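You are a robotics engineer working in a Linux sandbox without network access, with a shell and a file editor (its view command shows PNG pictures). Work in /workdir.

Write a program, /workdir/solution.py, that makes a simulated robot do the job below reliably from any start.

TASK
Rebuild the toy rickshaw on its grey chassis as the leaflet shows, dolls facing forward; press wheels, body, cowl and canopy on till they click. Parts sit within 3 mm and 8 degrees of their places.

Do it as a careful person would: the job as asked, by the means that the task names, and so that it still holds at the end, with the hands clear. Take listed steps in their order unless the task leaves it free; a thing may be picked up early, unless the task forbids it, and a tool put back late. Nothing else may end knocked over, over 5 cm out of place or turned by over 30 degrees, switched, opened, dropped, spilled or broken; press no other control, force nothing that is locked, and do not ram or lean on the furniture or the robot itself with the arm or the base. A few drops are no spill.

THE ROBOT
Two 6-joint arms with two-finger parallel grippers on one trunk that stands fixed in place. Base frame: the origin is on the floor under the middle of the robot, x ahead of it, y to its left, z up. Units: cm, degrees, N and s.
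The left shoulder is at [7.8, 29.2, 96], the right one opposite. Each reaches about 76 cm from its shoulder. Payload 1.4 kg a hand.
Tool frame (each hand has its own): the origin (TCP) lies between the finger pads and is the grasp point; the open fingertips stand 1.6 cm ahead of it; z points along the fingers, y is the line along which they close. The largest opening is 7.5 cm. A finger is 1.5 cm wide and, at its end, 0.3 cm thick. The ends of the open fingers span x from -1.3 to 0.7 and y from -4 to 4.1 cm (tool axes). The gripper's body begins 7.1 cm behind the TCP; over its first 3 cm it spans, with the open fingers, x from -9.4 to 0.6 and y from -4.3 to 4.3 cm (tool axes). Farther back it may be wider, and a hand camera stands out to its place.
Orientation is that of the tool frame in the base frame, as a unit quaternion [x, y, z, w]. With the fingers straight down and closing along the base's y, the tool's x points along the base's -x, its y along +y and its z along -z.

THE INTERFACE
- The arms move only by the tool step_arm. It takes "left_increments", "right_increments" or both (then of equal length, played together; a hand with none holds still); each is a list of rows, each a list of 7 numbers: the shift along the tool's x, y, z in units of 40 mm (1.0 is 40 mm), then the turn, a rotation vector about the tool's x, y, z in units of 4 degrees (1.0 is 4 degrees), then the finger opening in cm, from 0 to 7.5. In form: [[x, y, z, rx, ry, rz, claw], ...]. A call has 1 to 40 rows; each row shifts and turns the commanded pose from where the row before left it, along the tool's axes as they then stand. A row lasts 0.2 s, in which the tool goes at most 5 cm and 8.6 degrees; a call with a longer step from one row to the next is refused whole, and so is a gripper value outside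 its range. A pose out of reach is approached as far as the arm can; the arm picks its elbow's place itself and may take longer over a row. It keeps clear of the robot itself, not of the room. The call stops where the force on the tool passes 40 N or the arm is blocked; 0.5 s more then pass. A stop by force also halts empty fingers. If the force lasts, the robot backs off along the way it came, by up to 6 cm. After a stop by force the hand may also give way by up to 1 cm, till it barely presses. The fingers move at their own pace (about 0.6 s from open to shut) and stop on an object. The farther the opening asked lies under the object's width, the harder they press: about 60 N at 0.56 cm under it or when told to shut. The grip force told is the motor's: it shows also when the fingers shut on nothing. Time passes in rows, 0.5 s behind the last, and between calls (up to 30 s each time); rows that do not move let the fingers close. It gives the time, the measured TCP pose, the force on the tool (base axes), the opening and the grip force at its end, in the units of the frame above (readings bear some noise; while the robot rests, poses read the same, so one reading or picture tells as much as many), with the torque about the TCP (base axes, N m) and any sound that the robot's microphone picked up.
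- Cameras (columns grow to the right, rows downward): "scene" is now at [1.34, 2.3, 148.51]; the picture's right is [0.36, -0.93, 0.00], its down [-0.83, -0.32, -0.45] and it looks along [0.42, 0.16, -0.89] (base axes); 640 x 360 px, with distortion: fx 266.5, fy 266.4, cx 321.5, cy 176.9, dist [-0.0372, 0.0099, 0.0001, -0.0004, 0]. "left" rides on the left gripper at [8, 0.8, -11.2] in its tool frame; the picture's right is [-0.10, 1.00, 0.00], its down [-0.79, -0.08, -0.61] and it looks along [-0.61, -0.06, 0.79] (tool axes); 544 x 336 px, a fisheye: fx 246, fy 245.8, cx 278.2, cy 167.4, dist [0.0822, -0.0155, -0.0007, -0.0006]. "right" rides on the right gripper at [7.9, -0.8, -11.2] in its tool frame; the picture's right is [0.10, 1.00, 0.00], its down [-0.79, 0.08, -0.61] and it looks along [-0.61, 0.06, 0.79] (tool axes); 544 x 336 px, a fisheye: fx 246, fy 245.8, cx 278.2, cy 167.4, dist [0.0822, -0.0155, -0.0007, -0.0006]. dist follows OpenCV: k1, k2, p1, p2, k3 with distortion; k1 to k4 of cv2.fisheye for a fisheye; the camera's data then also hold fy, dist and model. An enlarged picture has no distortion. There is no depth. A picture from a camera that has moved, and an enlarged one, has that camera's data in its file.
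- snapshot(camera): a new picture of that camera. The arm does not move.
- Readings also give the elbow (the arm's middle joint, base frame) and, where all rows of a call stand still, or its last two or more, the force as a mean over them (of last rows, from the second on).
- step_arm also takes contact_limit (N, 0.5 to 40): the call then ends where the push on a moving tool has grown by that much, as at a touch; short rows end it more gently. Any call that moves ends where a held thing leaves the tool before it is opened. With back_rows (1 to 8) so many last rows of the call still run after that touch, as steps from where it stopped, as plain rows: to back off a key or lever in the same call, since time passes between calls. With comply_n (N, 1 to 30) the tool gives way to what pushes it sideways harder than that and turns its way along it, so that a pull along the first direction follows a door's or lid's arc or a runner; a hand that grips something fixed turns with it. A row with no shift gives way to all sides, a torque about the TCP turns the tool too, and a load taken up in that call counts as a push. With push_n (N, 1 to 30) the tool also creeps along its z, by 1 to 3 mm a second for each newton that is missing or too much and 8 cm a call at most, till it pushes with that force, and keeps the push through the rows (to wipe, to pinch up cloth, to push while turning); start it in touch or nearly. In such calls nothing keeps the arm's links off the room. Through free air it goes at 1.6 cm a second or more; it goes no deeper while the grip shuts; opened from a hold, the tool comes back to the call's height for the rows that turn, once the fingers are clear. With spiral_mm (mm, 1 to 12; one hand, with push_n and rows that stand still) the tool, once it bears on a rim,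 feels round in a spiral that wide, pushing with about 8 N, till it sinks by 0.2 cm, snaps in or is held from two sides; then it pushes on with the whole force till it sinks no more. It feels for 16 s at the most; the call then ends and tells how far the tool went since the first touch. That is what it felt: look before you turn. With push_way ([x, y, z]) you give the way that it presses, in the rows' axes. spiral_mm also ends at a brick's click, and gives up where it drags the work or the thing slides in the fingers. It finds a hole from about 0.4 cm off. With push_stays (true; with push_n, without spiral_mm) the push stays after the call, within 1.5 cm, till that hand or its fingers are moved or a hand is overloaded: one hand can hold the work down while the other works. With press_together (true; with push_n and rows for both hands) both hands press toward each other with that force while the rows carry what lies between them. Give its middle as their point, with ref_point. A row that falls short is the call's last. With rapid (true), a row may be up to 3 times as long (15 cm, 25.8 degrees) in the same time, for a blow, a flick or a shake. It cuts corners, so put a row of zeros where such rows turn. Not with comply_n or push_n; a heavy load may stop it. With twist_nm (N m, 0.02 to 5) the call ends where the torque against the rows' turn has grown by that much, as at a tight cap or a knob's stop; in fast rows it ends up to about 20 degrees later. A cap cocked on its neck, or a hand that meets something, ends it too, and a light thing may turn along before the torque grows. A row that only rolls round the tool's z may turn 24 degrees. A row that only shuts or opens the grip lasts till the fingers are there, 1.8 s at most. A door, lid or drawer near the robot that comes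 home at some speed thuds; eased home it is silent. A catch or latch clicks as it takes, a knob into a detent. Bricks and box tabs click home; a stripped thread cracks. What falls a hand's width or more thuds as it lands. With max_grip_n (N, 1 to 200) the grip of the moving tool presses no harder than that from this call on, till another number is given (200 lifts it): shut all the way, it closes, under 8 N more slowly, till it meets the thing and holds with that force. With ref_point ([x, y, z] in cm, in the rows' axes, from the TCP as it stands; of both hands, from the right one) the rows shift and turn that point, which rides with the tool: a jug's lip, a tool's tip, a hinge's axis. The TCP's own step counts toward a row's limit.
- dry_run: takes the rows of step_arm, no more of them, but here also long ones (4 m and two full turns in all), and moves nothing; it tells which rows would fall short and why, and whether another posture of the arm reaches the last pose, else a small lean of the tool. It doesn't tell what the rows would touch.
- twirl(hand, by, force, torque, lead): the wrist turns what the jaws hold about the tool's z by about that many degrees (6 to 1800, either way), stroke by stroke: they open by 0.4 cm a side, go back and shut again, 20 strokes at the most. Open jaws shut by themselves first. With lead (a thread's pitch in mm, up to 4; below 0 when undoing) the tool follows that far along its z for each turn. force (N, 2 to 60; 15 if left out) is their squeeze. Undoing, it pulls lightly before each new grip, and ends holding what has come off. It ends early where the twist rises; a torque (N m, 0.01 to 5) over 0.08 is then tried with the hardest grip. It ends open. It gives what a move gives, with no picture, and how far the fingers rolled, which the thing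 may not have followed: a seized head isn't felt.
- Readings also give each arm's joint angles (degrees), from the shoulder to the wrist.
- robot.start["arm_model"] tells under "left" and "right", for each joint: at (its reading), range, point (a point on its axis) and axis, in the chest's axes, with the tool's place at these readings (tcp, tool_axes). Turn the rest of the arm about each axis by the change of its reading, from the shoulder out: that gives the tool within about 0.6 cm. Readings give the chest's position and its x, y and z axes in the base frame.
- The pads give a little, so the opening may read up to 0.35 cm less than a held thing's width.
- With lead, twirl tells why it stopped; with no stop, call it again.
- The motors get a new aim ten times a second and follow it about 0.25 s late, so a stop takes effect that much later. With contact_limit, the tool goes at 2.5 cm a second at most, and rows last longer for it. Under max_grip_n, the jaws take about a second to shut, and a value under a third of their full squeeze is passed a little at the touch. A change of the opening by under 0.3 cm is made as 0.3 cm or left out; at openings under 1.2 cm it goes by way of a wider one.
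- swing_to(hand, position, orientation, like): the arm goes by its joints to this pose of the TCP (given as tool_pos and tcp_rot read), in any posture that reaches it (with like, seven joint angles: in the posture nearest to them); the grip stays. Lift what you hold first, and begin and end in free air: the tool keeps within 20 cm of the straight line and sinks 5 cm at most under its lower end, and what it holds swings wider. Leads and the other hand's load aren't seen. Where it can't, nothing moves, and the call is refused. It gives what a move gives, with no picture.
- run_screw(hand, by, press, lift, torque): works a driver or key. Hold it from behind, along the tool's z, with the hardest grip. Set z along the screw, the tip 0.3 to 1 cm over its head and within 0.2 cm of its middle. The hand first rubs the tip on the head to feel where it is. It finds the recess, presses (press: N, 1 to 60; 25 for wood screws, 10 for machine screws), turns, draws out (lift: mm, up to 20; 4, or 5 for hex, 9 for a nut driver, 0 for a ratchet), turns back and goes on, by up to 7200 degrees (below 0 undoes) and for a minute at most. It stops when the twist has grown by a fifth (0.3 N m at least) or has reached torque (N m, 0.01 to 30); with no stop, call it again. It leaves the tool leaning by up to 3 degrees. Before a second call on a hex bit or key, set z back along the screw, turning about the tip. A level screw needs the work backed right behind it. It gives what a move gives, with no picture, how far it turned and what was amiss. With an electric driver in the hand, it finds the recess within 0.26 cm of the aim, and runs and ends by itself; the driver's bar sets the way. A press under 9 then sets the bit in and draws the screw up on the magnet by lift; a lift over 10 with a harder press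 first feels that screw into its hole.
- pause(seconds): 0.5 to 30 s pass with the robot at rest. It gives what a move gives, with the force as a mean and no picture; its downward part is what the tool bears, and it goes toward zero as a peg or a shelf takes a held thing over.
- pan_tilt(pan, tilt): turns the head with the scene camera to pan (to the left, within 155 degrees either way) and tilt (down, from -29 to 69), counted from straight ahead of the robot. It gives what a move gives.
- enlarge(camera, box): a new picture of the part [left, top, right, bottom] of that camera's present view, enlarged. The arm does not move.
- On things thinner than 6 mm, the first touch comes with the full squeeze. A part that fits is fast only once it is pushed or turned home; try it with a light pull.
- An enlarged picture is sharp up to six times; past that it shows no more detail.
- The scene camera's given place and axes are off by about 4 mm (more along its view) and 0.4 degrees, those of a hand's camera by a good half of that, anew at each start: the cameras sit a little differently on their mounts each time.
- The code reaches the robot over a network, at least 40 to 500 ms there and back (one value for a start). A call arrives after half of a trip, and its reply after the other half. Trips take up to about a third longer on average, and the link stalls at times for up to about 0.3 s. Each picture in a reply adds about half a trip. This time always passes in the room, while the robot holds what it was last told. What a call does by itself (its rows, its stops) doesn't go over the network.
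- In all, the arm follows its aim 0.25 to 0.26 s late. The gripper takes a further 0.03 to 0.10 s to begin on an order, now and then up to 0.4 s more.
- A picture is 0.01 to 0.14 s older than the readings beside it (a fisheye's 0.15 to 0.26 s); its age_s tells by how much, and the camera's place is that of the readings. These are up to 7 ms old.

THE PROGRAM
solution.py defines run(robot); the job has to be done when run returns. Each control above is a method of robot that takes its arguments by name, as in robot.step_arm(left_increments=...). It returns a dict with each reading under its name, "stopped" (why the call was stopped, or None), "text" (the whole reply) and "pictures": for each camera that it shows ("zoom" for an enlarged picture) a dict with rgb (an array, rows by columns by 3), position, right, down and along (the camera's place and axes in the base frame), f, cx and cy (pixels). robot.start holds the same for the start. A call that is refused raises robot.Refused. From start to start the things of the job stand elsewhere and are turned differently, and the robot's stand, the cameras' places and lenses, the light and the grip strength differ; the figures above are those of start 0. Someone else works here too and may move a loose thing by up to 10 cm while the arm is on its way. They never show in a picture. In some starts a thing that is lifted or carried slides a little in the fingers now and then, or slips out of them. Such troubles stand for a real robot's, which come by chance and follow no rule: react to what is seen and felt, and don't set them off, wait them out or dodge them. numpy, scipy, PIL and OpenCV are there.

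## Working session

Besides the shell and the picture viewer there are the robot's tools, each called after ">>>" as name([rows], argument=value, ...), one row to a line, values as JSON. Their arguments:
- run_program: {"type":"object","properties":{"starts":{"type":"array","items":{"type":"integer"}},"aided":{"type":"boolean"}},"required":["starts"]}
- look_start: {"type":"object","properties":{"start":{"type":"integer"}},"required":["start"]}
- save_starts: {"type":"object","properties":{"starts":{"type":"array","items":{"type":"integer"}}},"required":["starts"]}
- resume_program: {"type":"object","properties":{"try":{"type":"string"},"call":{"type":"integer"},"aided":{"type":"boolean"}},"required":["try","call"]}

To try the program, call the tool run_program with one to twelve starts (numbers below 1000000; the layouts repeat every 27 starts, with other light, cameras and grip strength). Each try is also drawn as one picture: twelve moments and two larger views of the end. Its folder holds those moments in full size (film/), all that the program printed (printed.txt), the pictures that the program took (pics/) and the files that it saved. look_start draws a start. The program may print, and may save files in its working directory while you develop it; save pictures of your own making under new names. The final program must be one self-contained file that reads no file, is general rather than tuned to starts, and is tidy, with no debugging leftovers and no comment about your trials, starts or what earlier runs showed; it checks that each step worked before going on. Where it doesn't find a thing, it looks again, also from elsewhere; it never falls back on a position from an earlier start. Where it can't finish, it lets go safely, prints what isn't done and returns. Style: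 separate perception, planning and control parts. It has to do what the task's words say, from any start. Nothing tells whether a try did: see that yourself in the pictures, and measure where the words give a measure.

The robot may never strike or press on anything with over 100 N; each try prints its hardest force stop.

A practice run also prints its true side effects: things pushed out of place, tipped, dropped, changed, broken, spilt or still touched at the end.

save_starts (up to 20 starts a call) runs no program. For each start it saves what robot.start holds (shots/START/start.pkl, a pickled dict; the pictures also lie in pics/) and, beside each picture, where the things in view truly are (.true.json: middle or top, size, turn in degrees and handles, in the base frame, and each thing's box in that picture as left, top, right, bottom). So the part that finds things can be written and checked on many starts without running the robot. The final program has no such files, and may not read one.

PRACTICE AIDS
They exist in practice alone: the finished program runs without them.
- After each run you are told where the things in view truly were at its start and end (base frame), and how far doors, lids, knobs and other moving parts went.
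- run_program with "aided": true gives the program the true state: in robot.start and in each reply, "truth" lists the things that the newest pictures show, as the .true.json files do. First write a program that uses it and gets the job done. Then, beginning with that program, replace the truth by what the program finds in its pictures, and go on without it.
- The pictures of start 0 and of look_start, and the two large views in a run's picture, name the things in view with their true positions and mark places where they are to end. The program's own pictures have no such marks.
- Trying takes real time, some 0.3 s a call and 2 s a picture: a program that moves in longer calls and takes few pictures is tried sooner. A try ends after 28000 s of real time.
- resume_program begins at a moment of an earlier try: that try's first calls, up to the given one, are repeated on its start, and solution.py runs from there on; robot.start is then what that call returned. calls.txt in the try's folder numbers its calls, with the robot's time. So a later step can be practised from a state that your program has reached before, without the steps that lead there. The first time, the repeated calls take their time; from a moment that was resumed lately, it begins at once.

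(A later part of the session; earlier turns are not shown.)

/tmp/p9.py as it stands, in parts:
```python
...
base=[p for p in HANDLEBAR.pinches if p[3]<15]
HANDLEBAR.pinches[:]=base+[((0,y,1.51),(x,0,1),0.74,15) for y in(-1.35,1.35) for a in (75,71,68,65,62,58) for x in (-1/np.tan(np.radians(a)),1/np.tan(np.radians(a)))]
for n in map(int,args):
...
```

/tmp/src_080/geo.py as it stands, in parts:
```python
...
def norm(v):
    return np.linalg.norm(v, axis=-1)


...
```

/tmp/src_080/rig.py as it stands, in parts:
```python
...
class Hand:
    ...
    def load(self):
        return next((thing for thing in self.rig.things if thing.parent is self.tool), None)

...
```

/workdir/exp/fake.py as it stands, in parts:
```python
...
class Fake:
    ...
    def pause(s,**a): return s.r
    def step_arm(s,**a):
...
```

```bash
cd /workdir && cat exp/pc.py && head -3 runs/081_start129/calls.txt | cut -c1-400 && ls runs/081_start129 && ls runs/081_start129/pics | head -5
```

```text
"""pc.py RUN_START cols width call... (a-b[/step] = all pictures in a range) -> /tmp/a.png ; works for runs without harness"""
import sys,glob,cv2,numpy as np
run='/workdir/runs/'+sys.argv[1].replace('_','_start'); cols,w=int(sys.argv[2]),int(sys.argv[3])
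L=[l.split() for l in open(run+'/calls.txt')]; calls=[(int(l[0]),l[1]) for l in L if l[3] in('enlarge','snapshot')]
fs=sorted((f for f in glob.glob(f'{run}/pics/*.png') if '/000_' not in f),key=lambda f:int(f.split('/')[-1].split('_')[0]))
F={c:(f,t) for (c,t),f in zip(calls[::-1],fs[::-1])}; want=[]
for a in sys.argv[4:]:
    if '-' in a:
        r,_,st=a.partition('/'); lo,hi=map(int,r.split('-')); want+=sorted(c for c in F if lo<=c<=hi)[::int(st or 1)]
    else: want.append(int(a))
ims=[]
for c in want:
    im=cv2.imread(F[c][0]); im=(255*(im/255.)**.75).astype(np.uint8)[::-1,::-1]; k=w/max(im.shape[:2]); im=cv2.resize(im,None,fx=k,fy=k,interpolation=cv2.INTER_AREA); im=np.pad(im,((0,w-im.shape[0]),(0,w-im.shape[1]),(0,0)))
    cv2.putText(im,f'{c} {float(F[c][1]):.0f}s',(2,13),0,.45,(0,0,255),1); ims.append(im)
ims+=[ims[0]*0]*(-len(ims)%cols); cv2.imwrite('/tmp/a.png',np.vstack([np.hstack(ims[i:i+cols]) for i in range(0,len(ims),cols)])); print(len(want),len(F),len(fs))
1 0.2 s enlarge
2 0.8 s enlarge
3 5.6 s step_arm
calls.txt
film
film.png
pics
printed.txt
solution.py
000_left.json
000_left.png
000_right.json
000_right.png
000_scene.json
```

```bash
cd /workdir && cat src/rig.py
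```

```text
import itertools
import numpy as np
from geo import *
from kin import *
from belief import *
from parts import *
from plan import moved, GROUND

USUAL_TABLE_HEIGHT = 74.0  # only a first guess; the table is measured
ROW_UNITS = np.repeat([4, np.radians(4)], 3)


class Trouble(Exception):
    """A step did not go as it should."""


class Thing(Frame):
    """Something with a shape that lies on the table, sits on another thing or is in a hand."""

    def __init__(self, rig, name, shape):
        super().__init__(rig.belief, None, np.eye(4), 0, 0)
        self.rig, self.name, self.shape = rig, name, shape
        self.found, self.sure, self.failures = False, True, []
        rig.things.append(self)

    @property
    def middle(self):
        return apply(self.pose, self.shape.middle)

    @property
    def surface(self):
        """A few points on it."""
        return apply(self.pose, self.shape.skin[::8, :3])

    @property
    def holder(self):
        """The hand that carries it, if any."""
        if isinstance(self.parent, Thing):
            return self.parent.holder
        return next((hand for hand in self.rig.hands if hand.tool is self.parent), None)

    @property
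    def members(self):
        """The thing and all that sits on it."""
        return [self, *(m for thing in self.rig.things if thing.parent is self and thing.found for m in thing.members)]

    def upright_frame(self):
        """A frame at its middle with the room's axes, in its own frame."""
        return inv(self.pose) @ pose(self.middle)

    def play(self, cm, degrees):
        """The covariance of a slide by about so much, between the pads or on what it stands on."""
        if isinstance(self.parent, Wrist):
            return spread((cm, cm / 5, cm), (degrees / 4, degrees, degrees / 4), inv(self.local))
        return spread((cm, cm, cm / 4), (degrees / 4, degrees / 4, degrees), self.upright_frame())

    def free_spin(self):
        """The turn of a round thing about its axis that lines its x-z plane up with how it lies or is held."""
        if not self.shape.round or not (self.holder or abs(self.pose[2, 2]) < 0.7):
            return np.eye(4)
        return turn("z", heading(self.local[1]) - 90 if self.holder else heading(self.pose[2]))

    def misses(self, hand, grasps):
        """What it costs that grasps like these have failed before."""
        return sum((4.0 * (angle_between(grasps, failed) < 20) * (norm((grasps - failed)[:, :3, 3]) < 1.2)
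                    for who, failed in self.failures if who is hand), np.zeros(len(grasps)))


class Hand:
    """One arm with its gripper and camera. Poses given to it are true poses, as far as the belief knows them."""

    def __init__(self, rig, side):
        self.rig, self.side, start = rig, side, rig.reply
        self.chain, self.lens = Chain(start, side), Picture(start["pictures"][side])
        self.tool = Wrist(rig.belief, self.chain, *self.reading())
        self.mount = inv(self.tool.read) @ self.lens.pose
        self.camera = Frame(rig.belief, self.tool, self.mount, 0.25, 0.3)
        self.aim, self.claw, self.gripped = self.tool.read, min(7.5, self.width), 0.0
        self.tool.shape = gripper(round(self.width, 2))

    def reading(self):
        reply = self.rig.reply
        read = pose(reply[self.side + "_tool_pos"], Rotation.from_quat(reply[self.side + "_tcp_rot"]).as_matrix())
        return read, np.array(reply[self.side + "_joint angles"])[JOINTS]

    @property
    def width(self):
        return self.rig.reply[self.side + "_width"]

    @property
    def force(self):
        return np.array(self.rig.reply[self.side + "_contact_force"])

    @property
    def joints(self):
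        """The true joint angles."""
        return self.tool.true_joints

    @property
    def load(self):
        return next((thing for thing in self.rig.things if thing.parent is self.tool), None)

    def load_spheres(self):
        if self.load is None:
            return None
        return np.vstack([moved(inv(self.tool.pose) @ member.pose, member.shape.skin) for member in self.load.members])

    def solve(self, goal):
        """The true joint angles of a pose, and how far the motors are from their ends there."""
        joints = self.chain.inverse(goal)
        return joints, self.chain.leeway(joints - np.degrees(self.tool.errors[:6]))

    def steps(self, poses, cm=4.0, degrees=8.0):
        """Steps that lead through poses by no more than so much each."""
        way = [self.tool.read, *map(self.tool.as_read, poses)]
        marks = np.cumsum([0] + [max(norm((b - a)[:3, 3]) / cm, angle_between(a, b) / degrees, 1e-6)
                                 for a, b in zip(way, way[1:])])
        stops = np.interp(np.linspace(0, marks[-1], int(np.ceil(marks[-1])) + 1), marks, np.arange(len(way)))
        legs = np.minimum(stops.astype(int), len(way) - 2)
        way = [blend(way[leg], way[leg + 1], stop - leg) for leg, stop in zip(legs, stops)]
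        return [pose_twist(inv(a) @ b) for a, b in zip(way, way[1:])]

    def steps_to_aim(self, aim, cm=1.0):
        """Steps that bring the commanded pose to `aim`, wherever the tool is."""
        count = int(max(norm((aim - self.aim)[:3, 3]) / cm, angle_between(aim, self.aim) / 6)) + 1
        way = [blend(self.aim, aim, s) for s in np.linspace(0, 1, count + 1)]
        return [pose_twist(inv(a) @ b) for a, b in zip(way, way[1:])]

    def move(self, *poses, cm=4.0, degrees=8.0, still=0, **options):
        return self.rig.drive({self: self.steps(poses, cm, degrees)}, still, **options)

    def miss(self, goal):
        return apart(goal, self.tool.pose)

    def creep(self, goal, within, tries=4):
        """Moves up to a pose till the readings say that the tool is there; tells whether nothing was in the way."""
        free = self.force
        for _ in range(tries):
            if self.miss(goal) < within:
                break
            slack = inv(self.tool.read) @ self.aim
            stopped = self.move(goal, cm=1, degrees=4, still=2, contact_limit=8)
            if stopped or abs(self.force - free)[2] > 3.2 or norm(self.force - free) > 7:
                self.rig.drive({self: self.steps_to_aim(self.tool.read @ slack)})
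                return False
        return self.miss(goal) < 0.3

    def grip(self, width):
        self.claw = min(width, 7.5)
        self.rig.drive({self: []}, 1)

    def rest(self):
        """Waits till the arm is still; stretched out, it swings on after a move."""
        for _ in range(5):
            before = self.tool.read
            self.rig.call("pause", seconds=0.5)
            if apart(before, self.tool.read) < 0.05:
                break

    def picture(self, point=None, radius=None):
        """A picture taken at rest: the whole view, or what lies within `radius` of a point, enlarged."""
        if self.joints[2] < 48:
            self.rest()
        if point is None:
            return Picture(self.rig.call("snapshot", camera=self.side)["pictures"][self.side])
        local = apply(inv(self.camera.pose), point)
        half = np.clip(1.05 * self.lens.focal[0] * np.arctan(radius / norm(local)), 45, 167)
        middle = np.clip(self.lens.pixels(local), half, self.lens.size - half)
        box = [int(v) for v in (*(middle - half), *(middle + half))]
        return Picture(self.rig.call("enlarge", camera=self.side, box=box)["pictures"]["zoom"])


class Rig:
    """The robot, and what is believed about it and the things."""

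    def __init__(self, robot):
        self.robot, self.reply, self.belief, self.things = robot, robot.start, Belief(), []
        self.hands = [Hand(self, side) for side in ("left", "right")]
        self.table = Frame(self.belief, None, shift(z=USUAL_TABLE_HEIGHT), (0, 0, 1.5), 0)
        self.ground = np.minimum(GROUND[..., 0] - 32, 52 - np.abs(GROUND[..., 1]))
        self.site, self.disturbed, self.fences = None, False, [(UNSEEN, self.table.pose)]
        self.clicks = self.pops = 0  # how often parts were heard to go on and to come off
        self.cramps = 0  # how often the robot has lately found its arms too near each other

    def other(self, hand):
        return self.hands[hand is self.hands[0]]

    @property
    def level(self):
        return self.table.pose[2, 3]

    @property
    def berth(self):
        """How far the arms keep apart where they can."""
        return min(5.5 + self.cramps, 8.5)

    @property
    def scenery(self):
        free = [thing for thing in self.things if thing.found and not isinstance(thing.parent, Thing)]
        return [*(member for thing in free for member in thing.members), *(hand.tool for hand in self.hands)]

    def call(self, control, ways=(), **arguments):
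        """Uses a control and takes in its readings; `ways` are the hands with the poses that they are to pass."""
        try:
            reply = getattr(self.robot, control)(**arguments)
        except self.robot.Refused as refusal:
            raise Trouble(f"{control} was refused: {refusal}")
        cramped = ("meet the other arm" in reply["text"]
                   or any(not np.any(span) for key, span in reply.items() if "allow a turn" in key))
        stopped = reply.get("stopped") or cramped or "out of reach" in reply["text"]
        self.reply = {**self.reply, **reply, "stopped": stopped}
        self.cramps += cramped
        heard = str(reply.get("heard"))
        self.clicks += "snap" in heard or "click" in heard
        self.pops += "pop" in heard
        for hand in self.hands if "left_tool_pos" in reply else ():
            hand.tool.moved_to(*hand.reading(), () if stopped else dict(ways).get(hand, ()))
            hand.tool.shape = gripper(round(hand.width, 2))
        return self.reply

    def drive(self, moves, still=0, **options):
        """Plays the steps of one hand or of both together, then some still rows. Tells why it stopped, if it did."""
        count, stopped = max(map(len, moves.values())) + still, None
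        moves = {hand: np.vstack([*steps, np.zeros((count - len(steps), 6))]) for hand, steps in moves.items()}
        for start in range(0, count, 40):
            rows, shifts = {}, {}
            for hand, steps in moves.items():
                steps = steps[start:start + 40]
                rows[hand.side + "_increments"] = [[*row, float(hand.claw)] for row in (steps / ROW_UNITS).tolist()]
                shifts[hand] = np.array(list(itertools.accumulate(map(twist_pose, steps), np.matmul)))
            ways = [(hand, hand.tool.read @ shifts[hand]) for hand in moves]
            stopped = self.call("step_arm", ways, **rows, **options)["stopped"]
            for hand in moves:
                hand.aim = hand.tool.read if stopped else hand.aim @ shifts[hand][-1]
            self._mind_loads(moves, stopped)
            if stopped:
                break
        return stopped

    def _mind_loads(self, moving, stopped):
        """Notes what has slipped out of a hand."""
        for hand in self.hands:
            thing = hand.load
            left = hand in moving and len(moving) == 1 and "left the tool" in str(stopped)
            if thing and hand.claw == 0 and (left or hand.width < max(hand.gripped - 0.9, hand.gripped / 2)):
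                thing.attach(self.table)
                thing.found = False
                raise Trouble(f"the {thing.name} slipped out of the {hand.side} hand")
```

```bash
cd /workdir && cat > /tmp/near.py <<'EOF'
import sys,glob,json,numpy as np
np.set_printoptions(precision=2,suppress=True)
for r in sys.argv[1:]:
    run='/workdir/runs/'+r.replace('_','_start')
    L=[l.split() for l in open(run+'/calls.txt')]; calls=[(int(l[0]),l[1]) for l in L if l[3] in('enlarge','snapshot')]
    fs=sorted((f for f in glob.glob(f'{run}/pics/*.png') if '/000_' not in f),key=lambda f:int(f.split('/')[-1].split('_')[0]))
    out=[]
    for (c,t),f in list(zip(calls[::-1],fs[::-1]))[::-1]:
        j=json.load(open(f[:-4]+'.json')); p=np.array(j['position']); d=np.array([76.4,-6.1,75.3])-p; n=np.linalg.norm(d)
        if n<21 and d@j['along']/n>.97: out.append(f'{c}({n:.1f})')
    print(r,' '.join(out))
EOF
python /tmp/near.py 081_129 081_210 081_345 081_372 078_318
```

```text
081_129 833(18.7) 835(17.9) 845(18.9) 847(19.0)
081_210 766(19.2) 768(18.2) 777(18.7)
081_345 
081_372 800(19.5) 802(18.0) 808(17.6)
078_318 
```

```bash
cd /workdir && sed -i 's/n<21/n<24/; s/>.97/>.93/' /tmp/near.py && python /tmp/near.py 081_129 081_210 081_345 081_372 078_318; python exp/pc.py 081_129 4 400 833 835 845 847; cp /tmp/a.png /tmp/a1.png; python exp/pc.py 081_210 4 400 766 768 777; cp /tmp/a.png /tmp/a2.png; python exp/pc.py 081_372 4 400 800 802 808; python -c "
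import cv2,numpy as np
cv2.imwrite('/tmp/a.png',np.vstack([cv2.imread(f'/tmp/{n}.png') for n in('a1','a2','a')]))"; sed -n 830,846p runs/081_start129/calls.txt | tr '\n' ';'; echo; sed -n 763,778p runs/081_start210/calls.txt | tr '\n' ';'; echo;  sed -n 798,809p runs/081_start372/calls.txt | tr '\n' ';'
```

```text
081_129 631(22.2) 633(21.2) 833(18.7) 835(17.9) 845(18.9) 847(19.0) 867(21.5) 868(21.5) 869(21.5) 870(21.5) 871(21.5) 872(21.5) 881(21.3) 882(21.3) 883(21.3) 886(21.3) 887(21.3) 888(21.3) 889(21.3) 890(21.3) 891(21.3) 997(21.2) 998(21.2) 999(21.2) 1000(21.2) 1001(21.2) 1002(21.2) 1005(21.6) 1006(21.6) 1007(21.6) 1040(21.3) 1041(21.3) 1042(21.3) 1043(21.3) 1044(21.3) 1045(21.3) 1078(20.2) 1080(20.2) 1082(20.2) 1084(20.2) 1086(20.2) 1088(20.2) 1137(21.0) 1138(21.0) 1139(21.0) 1142(21.2) 1143(21.2) 1144(21.2) 1145(21.2) 1146(21.1) 1147(21.2) 1225(21.3) 1226(21.3) 1227(21.3) 1228(21.3) 1229(21.3) 1230(21.3) 1231(21.3) 1235(21.4) 1237(21.4) 1239(21.4) 1241(21.4) 1243(21.4) 1245(21.4) 1247(21.4) 1284(21.3) 1285(21.3) 1286(21.3) 1289(21.6) 1290(21.6) 1291(21.6) 1408(21.4) 1409(21.4) 1410(21.4) 1413(21.3) 1414(21.3) 1415(21.3) 1416(21.2) 1417(21.2) 1418(21.2) 1433(22.0) 1434(22.0) 1435(22.0) 1436(22.0) 1437(22.0) 1438(22.0) 1441(21.7) 1442(21.7) 1443(21.7) 1444(21.7)
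081_210 766(19.2) 768(18.2) 777(18.7) 788(19.6) 789(19.6) 790(19.6) 827(21.1) 830(21.1) 832(21.1) 855(19.9) 856(19.9) 857(19.9) 860(19.5) 861(19.5) 862(19.5) 863(19.5)
081_345 675(17.5) 677(16.6) 682(16.0)
081_372 550(23.9) 800(19.5) 802(18.0) 808(17.6)
078_318 726(18.0) 728(16.9) 738(18.0) 794(21.9) 796(21.8) 836(19.9) 837(19.9) 840(21.0) 841(21.0) 842(21.0) 872(21.4) 874(21.4) 876(21.4) 893(20.3) 894(20.2) 895(20.2) 984(20.2) 985(20.2) 986(20.2)
4 841 841
3 346 346
3 395 395
830 1463.7 s step_arm;831 1464.0 s enlarge;832 1472.0 s step_arm;833 1472.3 s enlarge;834 1474.3 s step_arm;835 1474.6 s enlarge;836 1476.8 s step_arm;837 1478.2 s step_arm;838 1479.6 s step_arm;839 1481.0 s step_arm;840 1482.4 s step_arm;841 1483.6 s step_arm;842 1484.8 s step_arm;843 1487.0 s step_arm;844 1491.1 s step_arm;845 1491.3 s enlarge;846 1495.4 s step_arm;
763 1483.1 s step_arm;764 1483.6 s enlarge;765 1491.2 s step_arm;766 1491.7 s enlarge;767 1493.9 s step_arm;768 1494.3 s enlarge;769 1496.8 s step_arm;770 1498.3 s step_arm;771 1499.6 s step_arm;772 1500.9 s step_arm;773 1503.3 s step_arm;774 1506.8 s step_arm;775 1509.6 s step_arm;776 1511.3 s step_arm;777 1511.8 s enlarge;778 1513.7 s step_arm;
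798 1516.3 s enlarge;799 1524.8 s step_arm;800 1525.2 s enlarge;801 1527.5 s step_arm;802 1527.9 s enlarge;803 1530.5 s step_arm;804 1532.0 s step_arm;805 1533.3 s step_arm;806 1535.4 s step_arm;807 1536.8 s pause;808 1537.2 s enlarge;809 1541.2 s step_arm;
```

View /tmp/a.png

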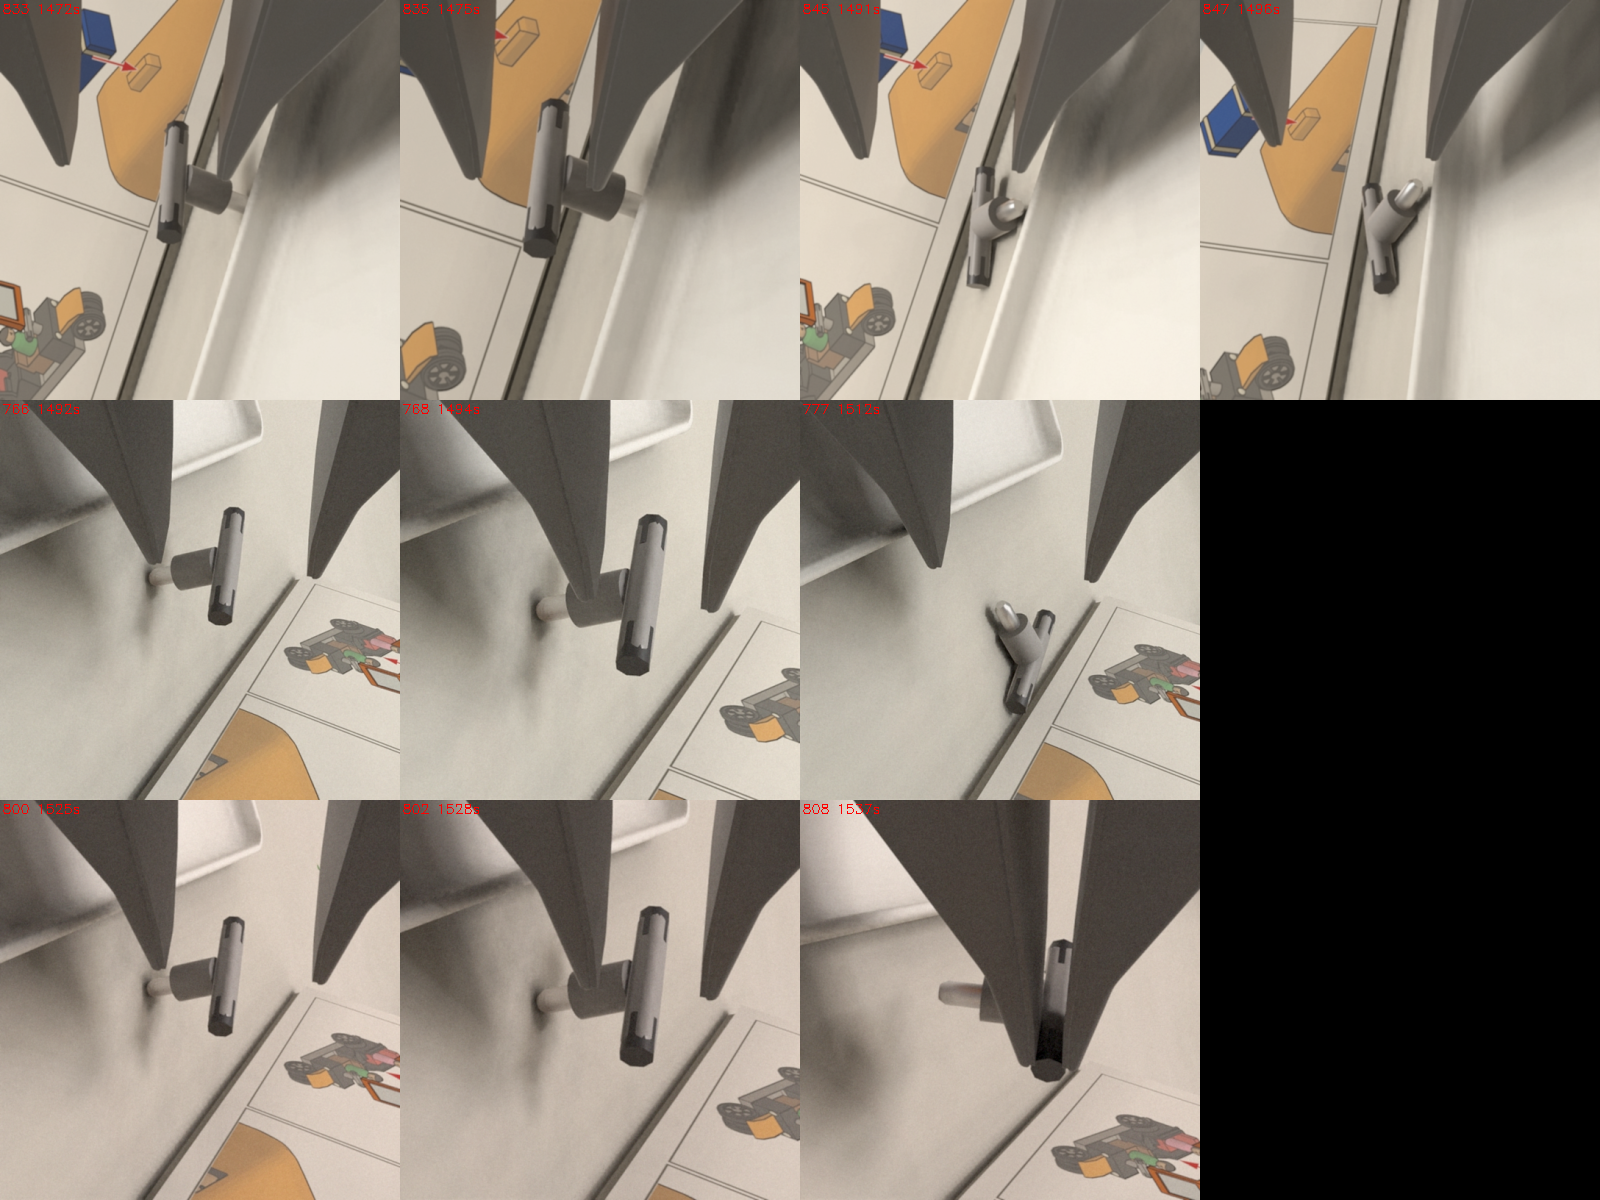

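```bash
cd /workdir && cat > solution.py <<'EOF'
def run(robot):
    def look(tag):
        r=robot.enlarge(camera='right',box=[218,86,338,206])
        print(tag,[(t['centre'],t['yaw'],t['tilt']) for t in (r.get('truth') or []) if isinstance(t,dict) and t.get('name')=='handlebar'])
    r=robot.pause(seconds=.5); print(r['right_tool_pos'],r['right_tcp_rot'],r['right_width'],r['right_contact_force'],r['right_joint angles'])
    look('before')
    r=robot.step_arm(right_increments=[[0,0,0,0,0,0,0]]); print(r['right_tool_pos'],r['right_width'],r['right_contact_force'],r.get('heard'))
    look('after')
EOF
sed -i 's/for y in(-1.35,1.35) for a in (75,71,68,65,62,58)/for y in(-1.7,1.7) for a in (68,65,62)/; s/ and k!=.white.//' /tmp/p9.py; (python /tmp/p9.py 21 > /tmp/p9.txt 2>&1 &)
```

```text
(no output)
```

>>> resume_program(try="081_start210", call=770, aided=true)

```text
start 210: the program ran to its end; ended at 1502 s after 4 calls; force stops 0; side effects: none; picture: runs/082_start210/film.png
truly, at the start (base frame, cm): rickshaw chassis middle [52.6, 20.8, 75.0], turned -176.0 degrees; rear bench middle [68.6, 42.5, 76.4], turned -95.0 degrees; passenger doll middle [67.9, 34.5, 76.4], turned -95.0 degrees; driver seat middle [57.7, -0.4, 76.0], turned -90.0 degrees; driver doll middle [66.8, -8.2, 76.4], turned 97.0 degrees; handlebar middle [76.4, -6.1, 75.3], turned -145.0 degrees; toy suitcase middle [55.4, -20.7, 75.2], turned -117.0 degrees; rickshaw wheel middle [59.8, 54.9, 74.9], turned -95.0 degrees; rickshaw wheel middle [59.1, 47.9, 74.9], turned -95.0 degrees; rickshaw wheel middle [58.4, 41.0, 74.9], turned -95.0 degrees; rickshaw wheel middle [57.8, 34.0, 74.9], turned -95.0 degrees; rear body middle [69.5, 52.1, 76.0], turned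 -95.0 degrees; front cowl middle [67.9, -1.7, 75.7], turned -90.0 degrees; rickshaw canopy middle [67.9, -17.3, 77.6], turned -90.0 degrees; cream parts tray middle [64.5, 43.9, 74.7], turned -95.0 degrees
truly, at the end (base frame, cm): rickshaw chassis middle [50.6, 11.5, 76.0], turned -119.0 degrees; rear bench middle [53.4, 16.4, 79.1], turned -119.0 degrees; passenger doll middle [67.9, 34.5, 76.4], turned -95.0 degrees; driver seat middle [50.0, 10.5, 77.8], turned -119.0 degrees; driver doll middle [47.3, 24.0, 76.0], turned 139.0 degrees; handlebar middle [76.2, -6.9, 74.5], turned 179.0 degrees; toy suitcase middle [55.4, -20.7, 75.2], turned -117.0 degrees; rickshaw wheel middle [46.3, 5.8, 75.7], turned -119.0 degrees; rickshaw wheel middle [48.0, 4.8, 75.7], turned 61.0 degrees; rickshaw wheel middle [50.2, 17.1, 75.7], turned 61.0 degrees; rear body middle [52.6, 15.1, 77.8], turned -119.0 degrees; front cowl middle [47.9, 6.6, 77.6], turned -119.0 degrees; rickshaw canopy middle [58.1, -9.6, 77.6], turned -100.0 degrees; white parts tray middle [62.9, -11.5, 74.8], turned -90.0 degrees; rickshaw leaflet middle [90.2, -14.6, 87.3], turned -89.0 degrees; teal painting t-shirt middle [101.3, 27.0, 77.7], its own corners (two of the hem, then the upper outer ends) [[93.3, 27.1, 74.2], [100.7, 28.2, 74.1], [106.2, 17.7, 74.1], [95.9, 35.3, 74.1]], the middle of its top edge [109.8, 25.7, 74.5], 19% lying open
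[76.12, -8.16, 77.53] [0.762, -0.347, 0.181, -0.516] 1.76 [0.0, -0.3, -0.5] [13.9, 86.5, 0.0, 39.7, -8.8, 60.7, -99.1]
before [([76.5, -6.0, 75.4], -145.0, 2)]
[76.14, -8.13, 77.58] 0.0 [-0.5, 1.0, -0.2] None
after [([76.2, -6.9, 74.5], 179.0, 90)]
```

```bash
cd /workdir && cp solution.py /tmp/x82.py; cp /tmp/built_080.py solution.py; cut -c1-170 /tmp/p9.txt | grep -v "+20.0\|+17"; ls runs | tail -2; ls runs/082*/pics | tail
```

```text
START 21 [76.4 -6.1 75.3] yaw [(-145.0, 0)]
   right ang 65 pad [-0.12 -1.63  1.45] z [ 0.92  0.09 -0.38] lee 12.7 c 3.6+16.0 {'cowl': 0.58, 'seat': 0.33, 'driver': -1.6, 'canopy': -2.61, 'white': -0.32}
   right ang 65 pad [-0.13 -1.65  1.45] z [ 0.88  0.24 -0.4 ] lee 10.1 c 4.1+16.0 {'seat': 0.56, 'driver': -2.15, 'canopy': -2.41, 'white': -0.12}
   right ang 65 pad [-0.13 -1.68  1.45] z [ 0.82  0.39 -0.42] lee 3.9 c 6.3+16.0 {'driver': -1.42, 'canopy': -2.12, 'white': -0.02}
   right ang 65 pad [-0.53 -1.63  1.26] z [ 0.88  0.24 -0.4 ] lee 7.5 c 4.9+15.3 {'seat': 0.56, 'driver': -2.54, 'canopy': -2.24, 'white': -0.31}
   right ang 65 pad [-0.14 -1.7   1.45] z [ 0.74  0.52 -0.42] lee 12.2 c 3.5+16.0 {'cowl': 0.1, 'driver': -1.57, 'canopy': -1.21, 'white': -0.0}
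   right ang 65 pad [-0.13 -1.75  1.45] z [ 0.53  0.75 -0.4 ] lee 3.6 c 6.5+16.0 {'driver': -1.06, 'canopy': -1.81, 'white': -0.12}
   right ang 65 pad [-0.13 -1.72  1.45] z [ 0.64  0.64 -0.42] lee 9.7 c 4.1+16.0 {'cowl': 0.58, 'driver': -1.8, 'canopy': -1.82, 'white': -0.02}
   right ang 65 pad [-0.53 -1.58  1.26] z [ 0.74  0.52 -0.42] lee 9.5 c 4.2+15.3 {'cowl': -0.1, 'driver': -1.83, 'canopy': -1.09, 'white': -0.19}
   right ang 65 pad [-0.54 -1.67  1.26] z [ 0.64  0.64 -0.42] lee 7.1 c 5.0+15.3 {'cowl': 0.32, 'driver': -1.94, 'canopy': -1.95, 'white': -0.2}
   right ang 65 pad [-0.93 -1.45  1.07] z [ 0.74  0.52 -0.42] lee 6.7 c 5.1+15.0 {'cowl': -0.48, 'driver': -2.06, 'canopy': -1.13, 'white': -0.38}
   right ang 65 pad [-0.96 -1.61  1.06] z [ 0.64  0.64 -0.42] lee 4.3 c 6.1+15.0 {'cowl': 0.28, 'driver': -2.13, 'canopy': -1.95, 'white': -0.4}
   right ang 62 pad [-0.11 -1.61  1.45] z [ 0.92 -0.07 -0.38] lee 9.8 c 4.3+16.0 {'cowl': -0.69, 'driver': -1.41, 'canopy': -1.91, 'white': -0.15}
   right ang 62 pad [-0.12 -1.63  1.45] z [ 0.9   0.08 -0.42] lee 10.7 c 3.9+16.0 {'cowl': 0.58, 'driver': -1.25, 'canopy': -2.21, 'white': 0.16}
   right ang 62 pad [-0.13 -1.65  1.44] z [ 0.87  0.23 -0.45] lee 7.9 c 4.6+16.0 {'driver': -1.9, 'canopy': -2.61, 'white': 0.28}
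   right ang 62 pad [-0.48 -1.46  1.26] z [ 0.92 -0.07 -0.38] lee 7.2 c 5.1+15.3 {'cowl': -0.85, 'driver': -1.82, 'canopy': -1.95, 'white': -0.35}
   right ang 62 pad [-0.5  -1.54  1.24] z [ 0.9   0.08 -0.42] lee 8.0 c 4.7+15.3 {'cowl': 0.43, 'driver': -1.39, 'canopy': -2.28, 'white': -0.04}
   right ang 62 pad [-0.52 -1.63  1.23] z [ 0.87  0.23 -0.45] lee 5.4 c 5.5+15.3 {'driver': -2.27, 'canopy': -2.75, 'white': 0.17}
   right ang 62 pad [-0.91 -1.46  1.03] z [ 0.9   0.08 -0.42] lee 5.3 c 5.7+15.0 {'cowl': 0.27, 'driver': -1.61, 'canopy': -2.35, 'white': -0.26}
   right ang 62 pad [-0.13 -1.7   1.44] z [ 0.72  0.51 -0.47] lee 9.9 c 3.8+16.0 {'cowl': 0.3, 'driver': -1.32, 'canopy': -1.21, 'white': 0.21}
   right ang 62 pad [-0.13 -1.68  1.44] z [ 0.8   0.37 -0.46] lee 8.9 c 4.2+16.0 {'cowl': -0.29, 'driver': -1.83, 'canopy': -0.48, 'white': -0.14}
   right ang 62 pad [-0.13 -1.72  1.44] z [ 0.62  0.63 -0.46] lee 7.2 c 4.7+16.0 {'driver': -1.39, 'canopy': -1.77, 'white': 0.25}
   right ang 62 pad [-0.51 -1.58  1.24] z [ 0.72  0.51 -0.47] lee 7.3 c 4.6+15.3 {'cowl': -0.08, 'driver': -1.64, 'canopy': -1.09, 'white': 0.1}
   right ang 62 pad [-0.49 -1.49  1.25] z [ 0.8   0.37 -0.46] lee 6.3 c 5.0+15.3 {'cowl': -0.38, 'driver': -2.09, 'canopy': -0.67, 'white': -0.33}
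   right ang 62 pad [-0.52 -1.67  1.23] z [ 0.62  0.63 -0.46] lee 4.7 c 5.7+15.3 {'cowl': 0.52, 'driver': -1.63, 'canopy': -1.95, 'white': 0.13}
   right ang 62 pad [-0.91 -1.45  1.03] z [ 0.72  0.51 -0.47] lee 4.5 c 5.7+15.0 {'cowl': -0.48, 'driver': -1.94, 'canopy': -0.97, 'white': -0.06}
   right ang 65 pad [-0.12  1.77  1.45] z [ 0.92  0.09 -0.38] lee 6.8 c 5.3+16.0 {'cowl': 0.61, 'driver': -0.93, 'canopy': -2.41, 'white': -0.32}
   right ang 65 pad [-0.13  1.75  1.45] z [ 0.88  0.24 -0.4 ] lee 3.1 c 6.7+16.0 {'driver': 0.14, 'canopy': -2.29, 'white': -0.12}
   right ang 65 pad [-0.14  1.7   1.45] z [ 0.74  0.52 -0.42] lee 6.2 c 5.3+16.0 {'cowl': 0.17, 'driver': -2.09, 'canopy': -1.89, 'white': -0.0}
   right ang 65 pad [-0.53  1.82  1.26] z [ 0.74  0.52 -0.42] lee 3.6 c 6.4+15.3 {'cowl': -0.07, 'driver': -2.33, 'canopy': -1.77, 'white': -0.19}
   right ang 62 pad [-0.11  1.79  1.45] z [ 0.92 -0.07 -0.38] lee 4.9 c 6.0+16.0 {'cowl': -0.49, 'driver': -2.0, 'canopy': -2.47, 'white': -0.15}
   right ang 62 pad [-0.12  1.77  1.45] z [ 0.9   0.08 -0.42] lee 4.7 c 5.9+16.0 {'driver': -0.86, 'canopy': -2.59, 'white': 0.16}
   right ang 62 pad [-0.13  1.7   1.44] z [ 0.72  0.51 -0.47] lee 3.9 c 6.0+16.0 {'cowl': 0.31, 'driver': -1.67, 'canopy': -2.36, 'white': 0.51}
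   right ang 62 pad [-0.13  1.72  1.44] z [ 0.8   0.37 -0.46] lee 4.0 c 6.0+16.0 {'cowl': -0.44, 'driver': -1.55, 'canopy': -2.17, 'white': -0.14}
081_start372
082_start210
834_zoom.json
834_zoom.png
836_zoom.json
836_zoom.png
```

```bash
cd /workdir && python -c "
import cv2,numpy as np
cv2.imwrite('/tmp/a.png',np.hstack([cv2.resize((255*(cv2.imread(f'runs/082_start210/pics/{n}_zoom.png')/255.)**.7).astype('uint8')[::-1,::-1],(640,640)) for n in(834,836)]))"; cat runs/082_start210/calls.txt | tail -6
```

```text
769 1496.8 s step_arm
770 1498.3 s step_arm
771 1499.7 s pause
772 1500.1 s enlarge
773 1501.7 s step_arm
774 1502.1 s enlarge
```

View /tmp/a.png

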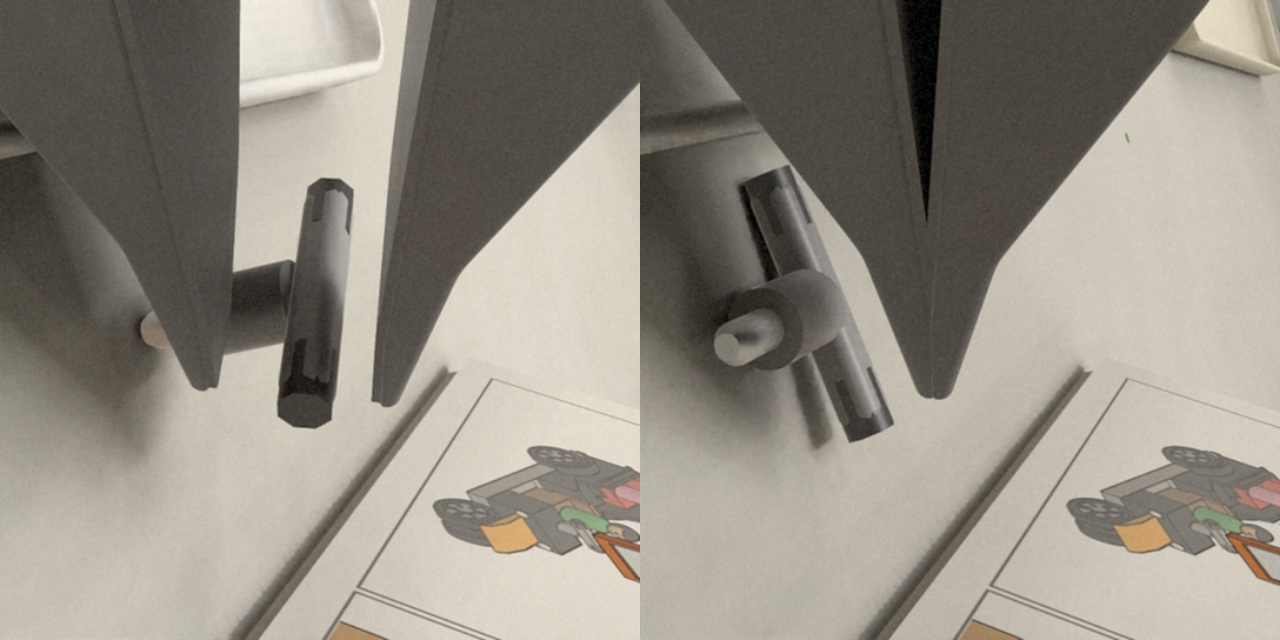

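```bash
cd /workdir && cat > /tmp/x83.py <<'EOF'
import numpy as np
from scipy.spatial.transform import Rotation as R
D,OPT=%ARGS%
def run(robot):
    def look(tag):
        r=robot.enlarge(camera='right',box=[218,86,338,206])
        print(tag,[(t['centre'],t['yaw'],t['tilt']) for t in (r.get('truth') or []) if isinstance(t,dict) and t.get('name')=='handlebar'])
    r=robot.start; p0=np.array(r['right_tool_pos']); M=R.from_quat(r['right_tcp_rot']).as_matrix(); w=1.74
    off=lambda r:(np.array(r['right_tool_pos'])-p0)@M
    for goal in D:
        for _ in range(3):
            d=np.array(goal)-off(r)
            if np.linalg.norm(d)<.08: break
            r=robot.step_arm(right_increments=[[*(d/4),0,0,0,w]]+[[0]*6+[w]]*2)
        print('at',off(r).round(2),r['right_contact_force'])
    look('before')
    r=robot.step_arm(right_increments=[[0,0,0,0,0,0,0]],**OPT); print('grip',off(r).round(2),r['right_width'],r['right_contact_force'])
    r=robot.step_arm(right_increments=[[*(M[2]*.3),0,0,0,0]]*2+[[0]*7]*3); print('lift',r['right_width'])
    look('after')
EOF
sed 's|%ARGS%|[(.3,0,0),(.3,0,.4)],{}|' /tmp/x83.py > solution.py
```

```text
(no output)
```

>>> resume_program(try="081_start210", call=770, aided=true)

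```text
start 210: the program ran to its end; ended at 1512 s after 10 calls; force stops 0; side effects: none; picture: runs/083_start210/film.png
truly, at the start (base frame, cm): rickshaw chassis middle [52.6, 20.8, 75.0], turned -176.0 degrees; rear bench middle [68.6, 42.5, 76.4], turned -95.0 degrees; passenger doll middle [67.9, 34.5, 76.4], turned -95.0 degrees; driver seat middle [57.7, -0.4, 76.0], turned -90.0 degrees; driver doll middle [66.8, -8.2, 76.4], turned 97.0 degrees; handlebar middle [76.4, -6.1, 75.3], turned -145.0 degrees; toy suitcase middle [55.4, -20.7, 75.2], turned -117.0 degrees; rickshaw wheel middle [59.8, 54.9, 74.9], turned -95.0 degrees; rickshaw wheel middle [59.1, 47.9, 74.9], turned -95.0 degrees; rickshaw wheel middle [58.4, 41.0, 74.9], turned -95.0 degrees; rickshaw wheel middle [57.8, 34.0, 74.9], turned -95.0 degrees; rear body middle [69.5, 52.1, 76.0], turned -95.0 degrees; front cowl middle [67.9, -1.7, 75.7], turned -90.0 degrees; rickshaw canopy middle [67.9, -17.3, 77.6], turned -90.0 degrees; cream parts tray middle [64.5, 43.9, 74.7], turned -95.0 degrees
truly, at the end (base frame, cm): rickshaw chassis middle [50.6, 11.5, 76.0], turned -119.0 degrees; rear bench middle [53.4, 16.4, 79.1], turned -119.0 degrees; passenger doll middle [67.9, 34.5, 76.4], turned -95.0 degrees; driver seat middle [50.0, 10.5, 77.8], turned -119.0 degrees; driver doll middle [47.3, 24.0, 76.0], turned 139.0 degrees; handlebar middle [77.9, -5.2, 74.5], turned -42.0 degrees; toy suitcase middle [55.4, -20.7, 75.2], turned -117.0 degrees; rickshaw wheel middle [46.3, 5.8, 75.7], turned -119.0 degrees; rickshaw wheel middle [50.2, 17.1, 75.7], turned 61.0 degrees; rear body middle [52.6, 15.1, 77.8], turned -119.0 degrees; front cowl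 middle [47.9, 6.6, 77.6], turned -119.0 degrees; rickshaw canopy middle [58.1, -9.6, 77.6], turned -100.0 degrees; white parts tray middle [62.9, -11.5, 74.8], turned -90.0 degrees; rickshaw leaflet middle [90.2, -14.6, 87.3], turned -89.0 degrees; teal painting t-shirt middle [101.3, 27.0, 77.7], its own corners (two of the hem, then the upper outer ends) [[93.3, 27.1, 74.2], [100.7, 28.2, 74.1], [106.2, 17.7, 74.1], [95.9, 35.3, 74.1]], the middle of its top edge [109.8, 25.7, 74.5], 19% lying open
at [0.28 0.28 0.06] [1.0, 0.1, -0.8]
at [ 0.27 -0.05  0.42] [-1.7, 0.6, 0.8]
before [([77.9, -5.2, 74.5], -42.0, 90)]
grip [ 0.27 -0.03  0.46] 0.0 [0.1, -0.2, -0.3]
lift 0.0
after [([77.9, -5.2, 74.5], -42.0, 90)]
```

```bash
cd /workdir; sed 's|%ARGS%|[],dict(max_grip_n=6)|' /tmp/x83.py > solution.py
```

```text
(no output)
```

>>> resume_program(try="081_start210", call=770, aided=true)

```text
start 210: the program ran to its end; ended at 1503 s after 4 calls; force stops 0; side effects: none; picture: runs/084_start210/film.png
truly, at the start (base frame, cm): rickshaw chassis middle [52.6, 20.8, 75.0], turned -176.0 degrees; rear bench middle [68.6, 42.5, 76.4], turned -95.0 degrees; passenger doll middle [67.9, 34.5, 76.4], turned -95.0 degrees; driver seat middle [57.7, -0.4, 76.0], turned -90.0 degrees; driver doll middle [66.8, -8.2, 76.4], turned 97.0 degrees; handlebar middle [76.4, -6.1, 75.3], turned -145.0 degrees; toy suitcase middle [55.4, -20.7, 75.2], turned -117.0 degrees; rickshaw wheel middle [59.8, 54.9, 74.9], turned -95.0 degrees; rickshaw wheel middle [59.1, 47.9, 74.9], turned -95.0 degrees; rickshaw wheel middle [58.4, 41.0, 74.9], turned -95.0 degrees; rickshaw wheel middle [57.8, 34.0, 74.9], turned -95.0 degrees; rear body middle [69.5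, 52.1, 76.0], turned -95.0 degrees; front cowl middle [67.9, -1.7, 75.7], turned -90.0 degrees; rickshaw canopy middle [67.9, -17.3, 77.6], turned -90.0 degrees; cream parts tray middle [64.5, 43.9, 74.7], turned -95.0 degrees
truly, at the end (base frame, cm): rickshaw chassis middle [50.6, 11.5, 76.0], turned -119.0 degrees; rear bench middle [53.4, 16.4, 79.1], turned -119.0 degrees; passenger doll middle [67.9, 34.5, 76.4], turned -95.0 degrees; driver seat middle [50.0, 10.5, 77.8], turned -119.0 degrees; driver doll middle [47.3, 24.0, 76.0], turned 139.0 degrees; handlebar middle [77.7, -6.2, 74.5], turned -7.0 degrees; toy suitcase middle [55.4, -20.7, 75.2], turned -117.0 degrees; rickshaw wheel middle [46.3, 5.8, 75.7], turned -119.0 degrees; rickshaw wheel middle [50.2, 17.1, 75.7], turned 61.0 degrees; rear body middle [52.6, 15.1, 77.8], turned -119.0 degrees; front cowl middle [47.9, 6.6, 77.6], turned -119.0 degrees; rickshaw canopy middle [58.1, -9.6, 77.6], turned -100.0 degrees; white parts tray middle [62.9, -11.5, 74.8], turned -90.0 degrees; rickshaw leaflet middle [90.2, -14.6, 87.3], turned -89.0 degrees; teal painting t-shirt middle [101.3, 27.0, 77.7], its own corners (two of the hem, then the upper outer ends) [[93.3, 27.1, 74.2], [100.7, 28.2, 74.1], [106.2, 17.7, 74.1], [95.9, 35.3, 74.1]], the middle of its top edge [109.8, 25.7, 74.5], 19% lying open
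before [([76.5, -6.0, 75.4], -145.0, 2)]
grip [-0.01  0.    0.02] 0.02 [0.9, 0.0, -0.5]
lift 0.02
after [([77.7, -6.2, 74.5], -7.0, 90)]
```

```bash
cd /workdir; sed 's|%ARGS%|[(.3,0,0)],{}|' /tmp/x83.py > solution.py
```

```text
(no output)
```

>>> resume_program(try="081_start210", call=770, aided=true)

```text
start 210: the program ran to its end; ended at 1504 s after 5 calls; force stops 0; side effects: auto bar is still touched; picture: runs/085_start210/film.png
truly, at the start (base frame, cm): rickshaw chassis middle [52.6, 20.8, 75.0], turned -176.0 degrees; rear bench middle [68.6, 42.5, 76.4], turned -95.0 degrees; passenger doll middle [67.9, 34.5, 76.4], turned -95.0 degrees; driver seat middle [57.7, -0.4, 76.0], turned -90.0 degrees; driver doll middle [66.8, -8.2, 76.4], turned 97.0 degrees; handlebar middle [76.4, -6.1, 75.3], turned -145.0 degrees; toy suitcase middle [55.4, -20.7, 75.2], turned -117.0 degrees; rickshaw wheel middle [59.8, 54.9, 74.9], turned -95.0 degrees; rickshaw wheel middle [59.1, 47.9, 74.9], turned -95.0 degrees; rickshaw wheel middle [58.4, 41.0, 74.9], turned -95.0 degrees; rickshaw wheel middle [57.8, 34.0, 74.9], turned -95.0 degrees; rear body middle [69.5, 52.1, 76.0], turned -95.0 degrees; front cowl middle [67.9, -1.7, 75.7], turned -90.0 degrees; rickshaw canopy middle [67.9, -17.3, 77.6], turned -90.0 degrees; cream parts tray middle [64.5, 43.9, 74.7], turned -95.0 degrees
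truly, at the end (base frame, cm): rickshaw chassis middle [50.6, 11.5, 76.0], turned -119.0 degrees; rear bench middle [53.4, 16.4, 79.1], turned -119.0 degrees; passenger doll middle [67.9, 34.5, 76.4], turned -95.0 degrees; driver seat middle [50.0, 10.5, 77.8], turned -119.0 degrees; driver doll middle [47.3, 24.0, 76.0], turned 139.0 degrees; handlebar middle [76.2, -6.2, 77.2], turned -145.0 degrees; toy suitcase middle [55.4, -20.7, 75.2], turned -117.0 degrees; rickshaw wheel middle [46.3, 5.8, 75.7], turned -119.0 degrees; rickshaw wheel middle [50.2, 17.1, 75.7], turned 61.0 degrees; rear body middle [52.6, 15.1, 77.8], turned -119.0 degrees; front cowl middle [47.9, 6.6, 77.6], turned -119.0 degrees; rickshaw canopy middle [58.1, -9.6, 77.6], turned -100.0 degrees; white parts tray middle [62.9, -11.5, 74.8], turned -90.0 degrees; rickshaw leaflet middle [90.2, -14.6, 87.3], turned -89.0 degrees; teal painting t-shirt middle [101.3, 27.0, 77.7], its own corners (two of the hem, then the upper outer ends) [[93.3, 27.1, 74.2], [100.7, 28.2, 74.1], [106.2, 17.7, 74.1], [95.9, 35.3, 74.1]], the middle of its top edge [109.8, 25.7, 74.5], 19% lying open
at [0.36 0.01 0.02] [-1.6, 0.8, 1.1]
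before [([76.4, -6.1, 75.4], -144.0, 0)]
grip [ 0.37 -0.12 -0.  ] 0.48 [0.6, -0.3, -0.3]
lift 0.48
after [([76.2, -6.2, 77.2], -145.0, 24)]
```

```bash
cd /workdir; cp /tmp/built_080.py solution.py
```

```text
(no output)
```

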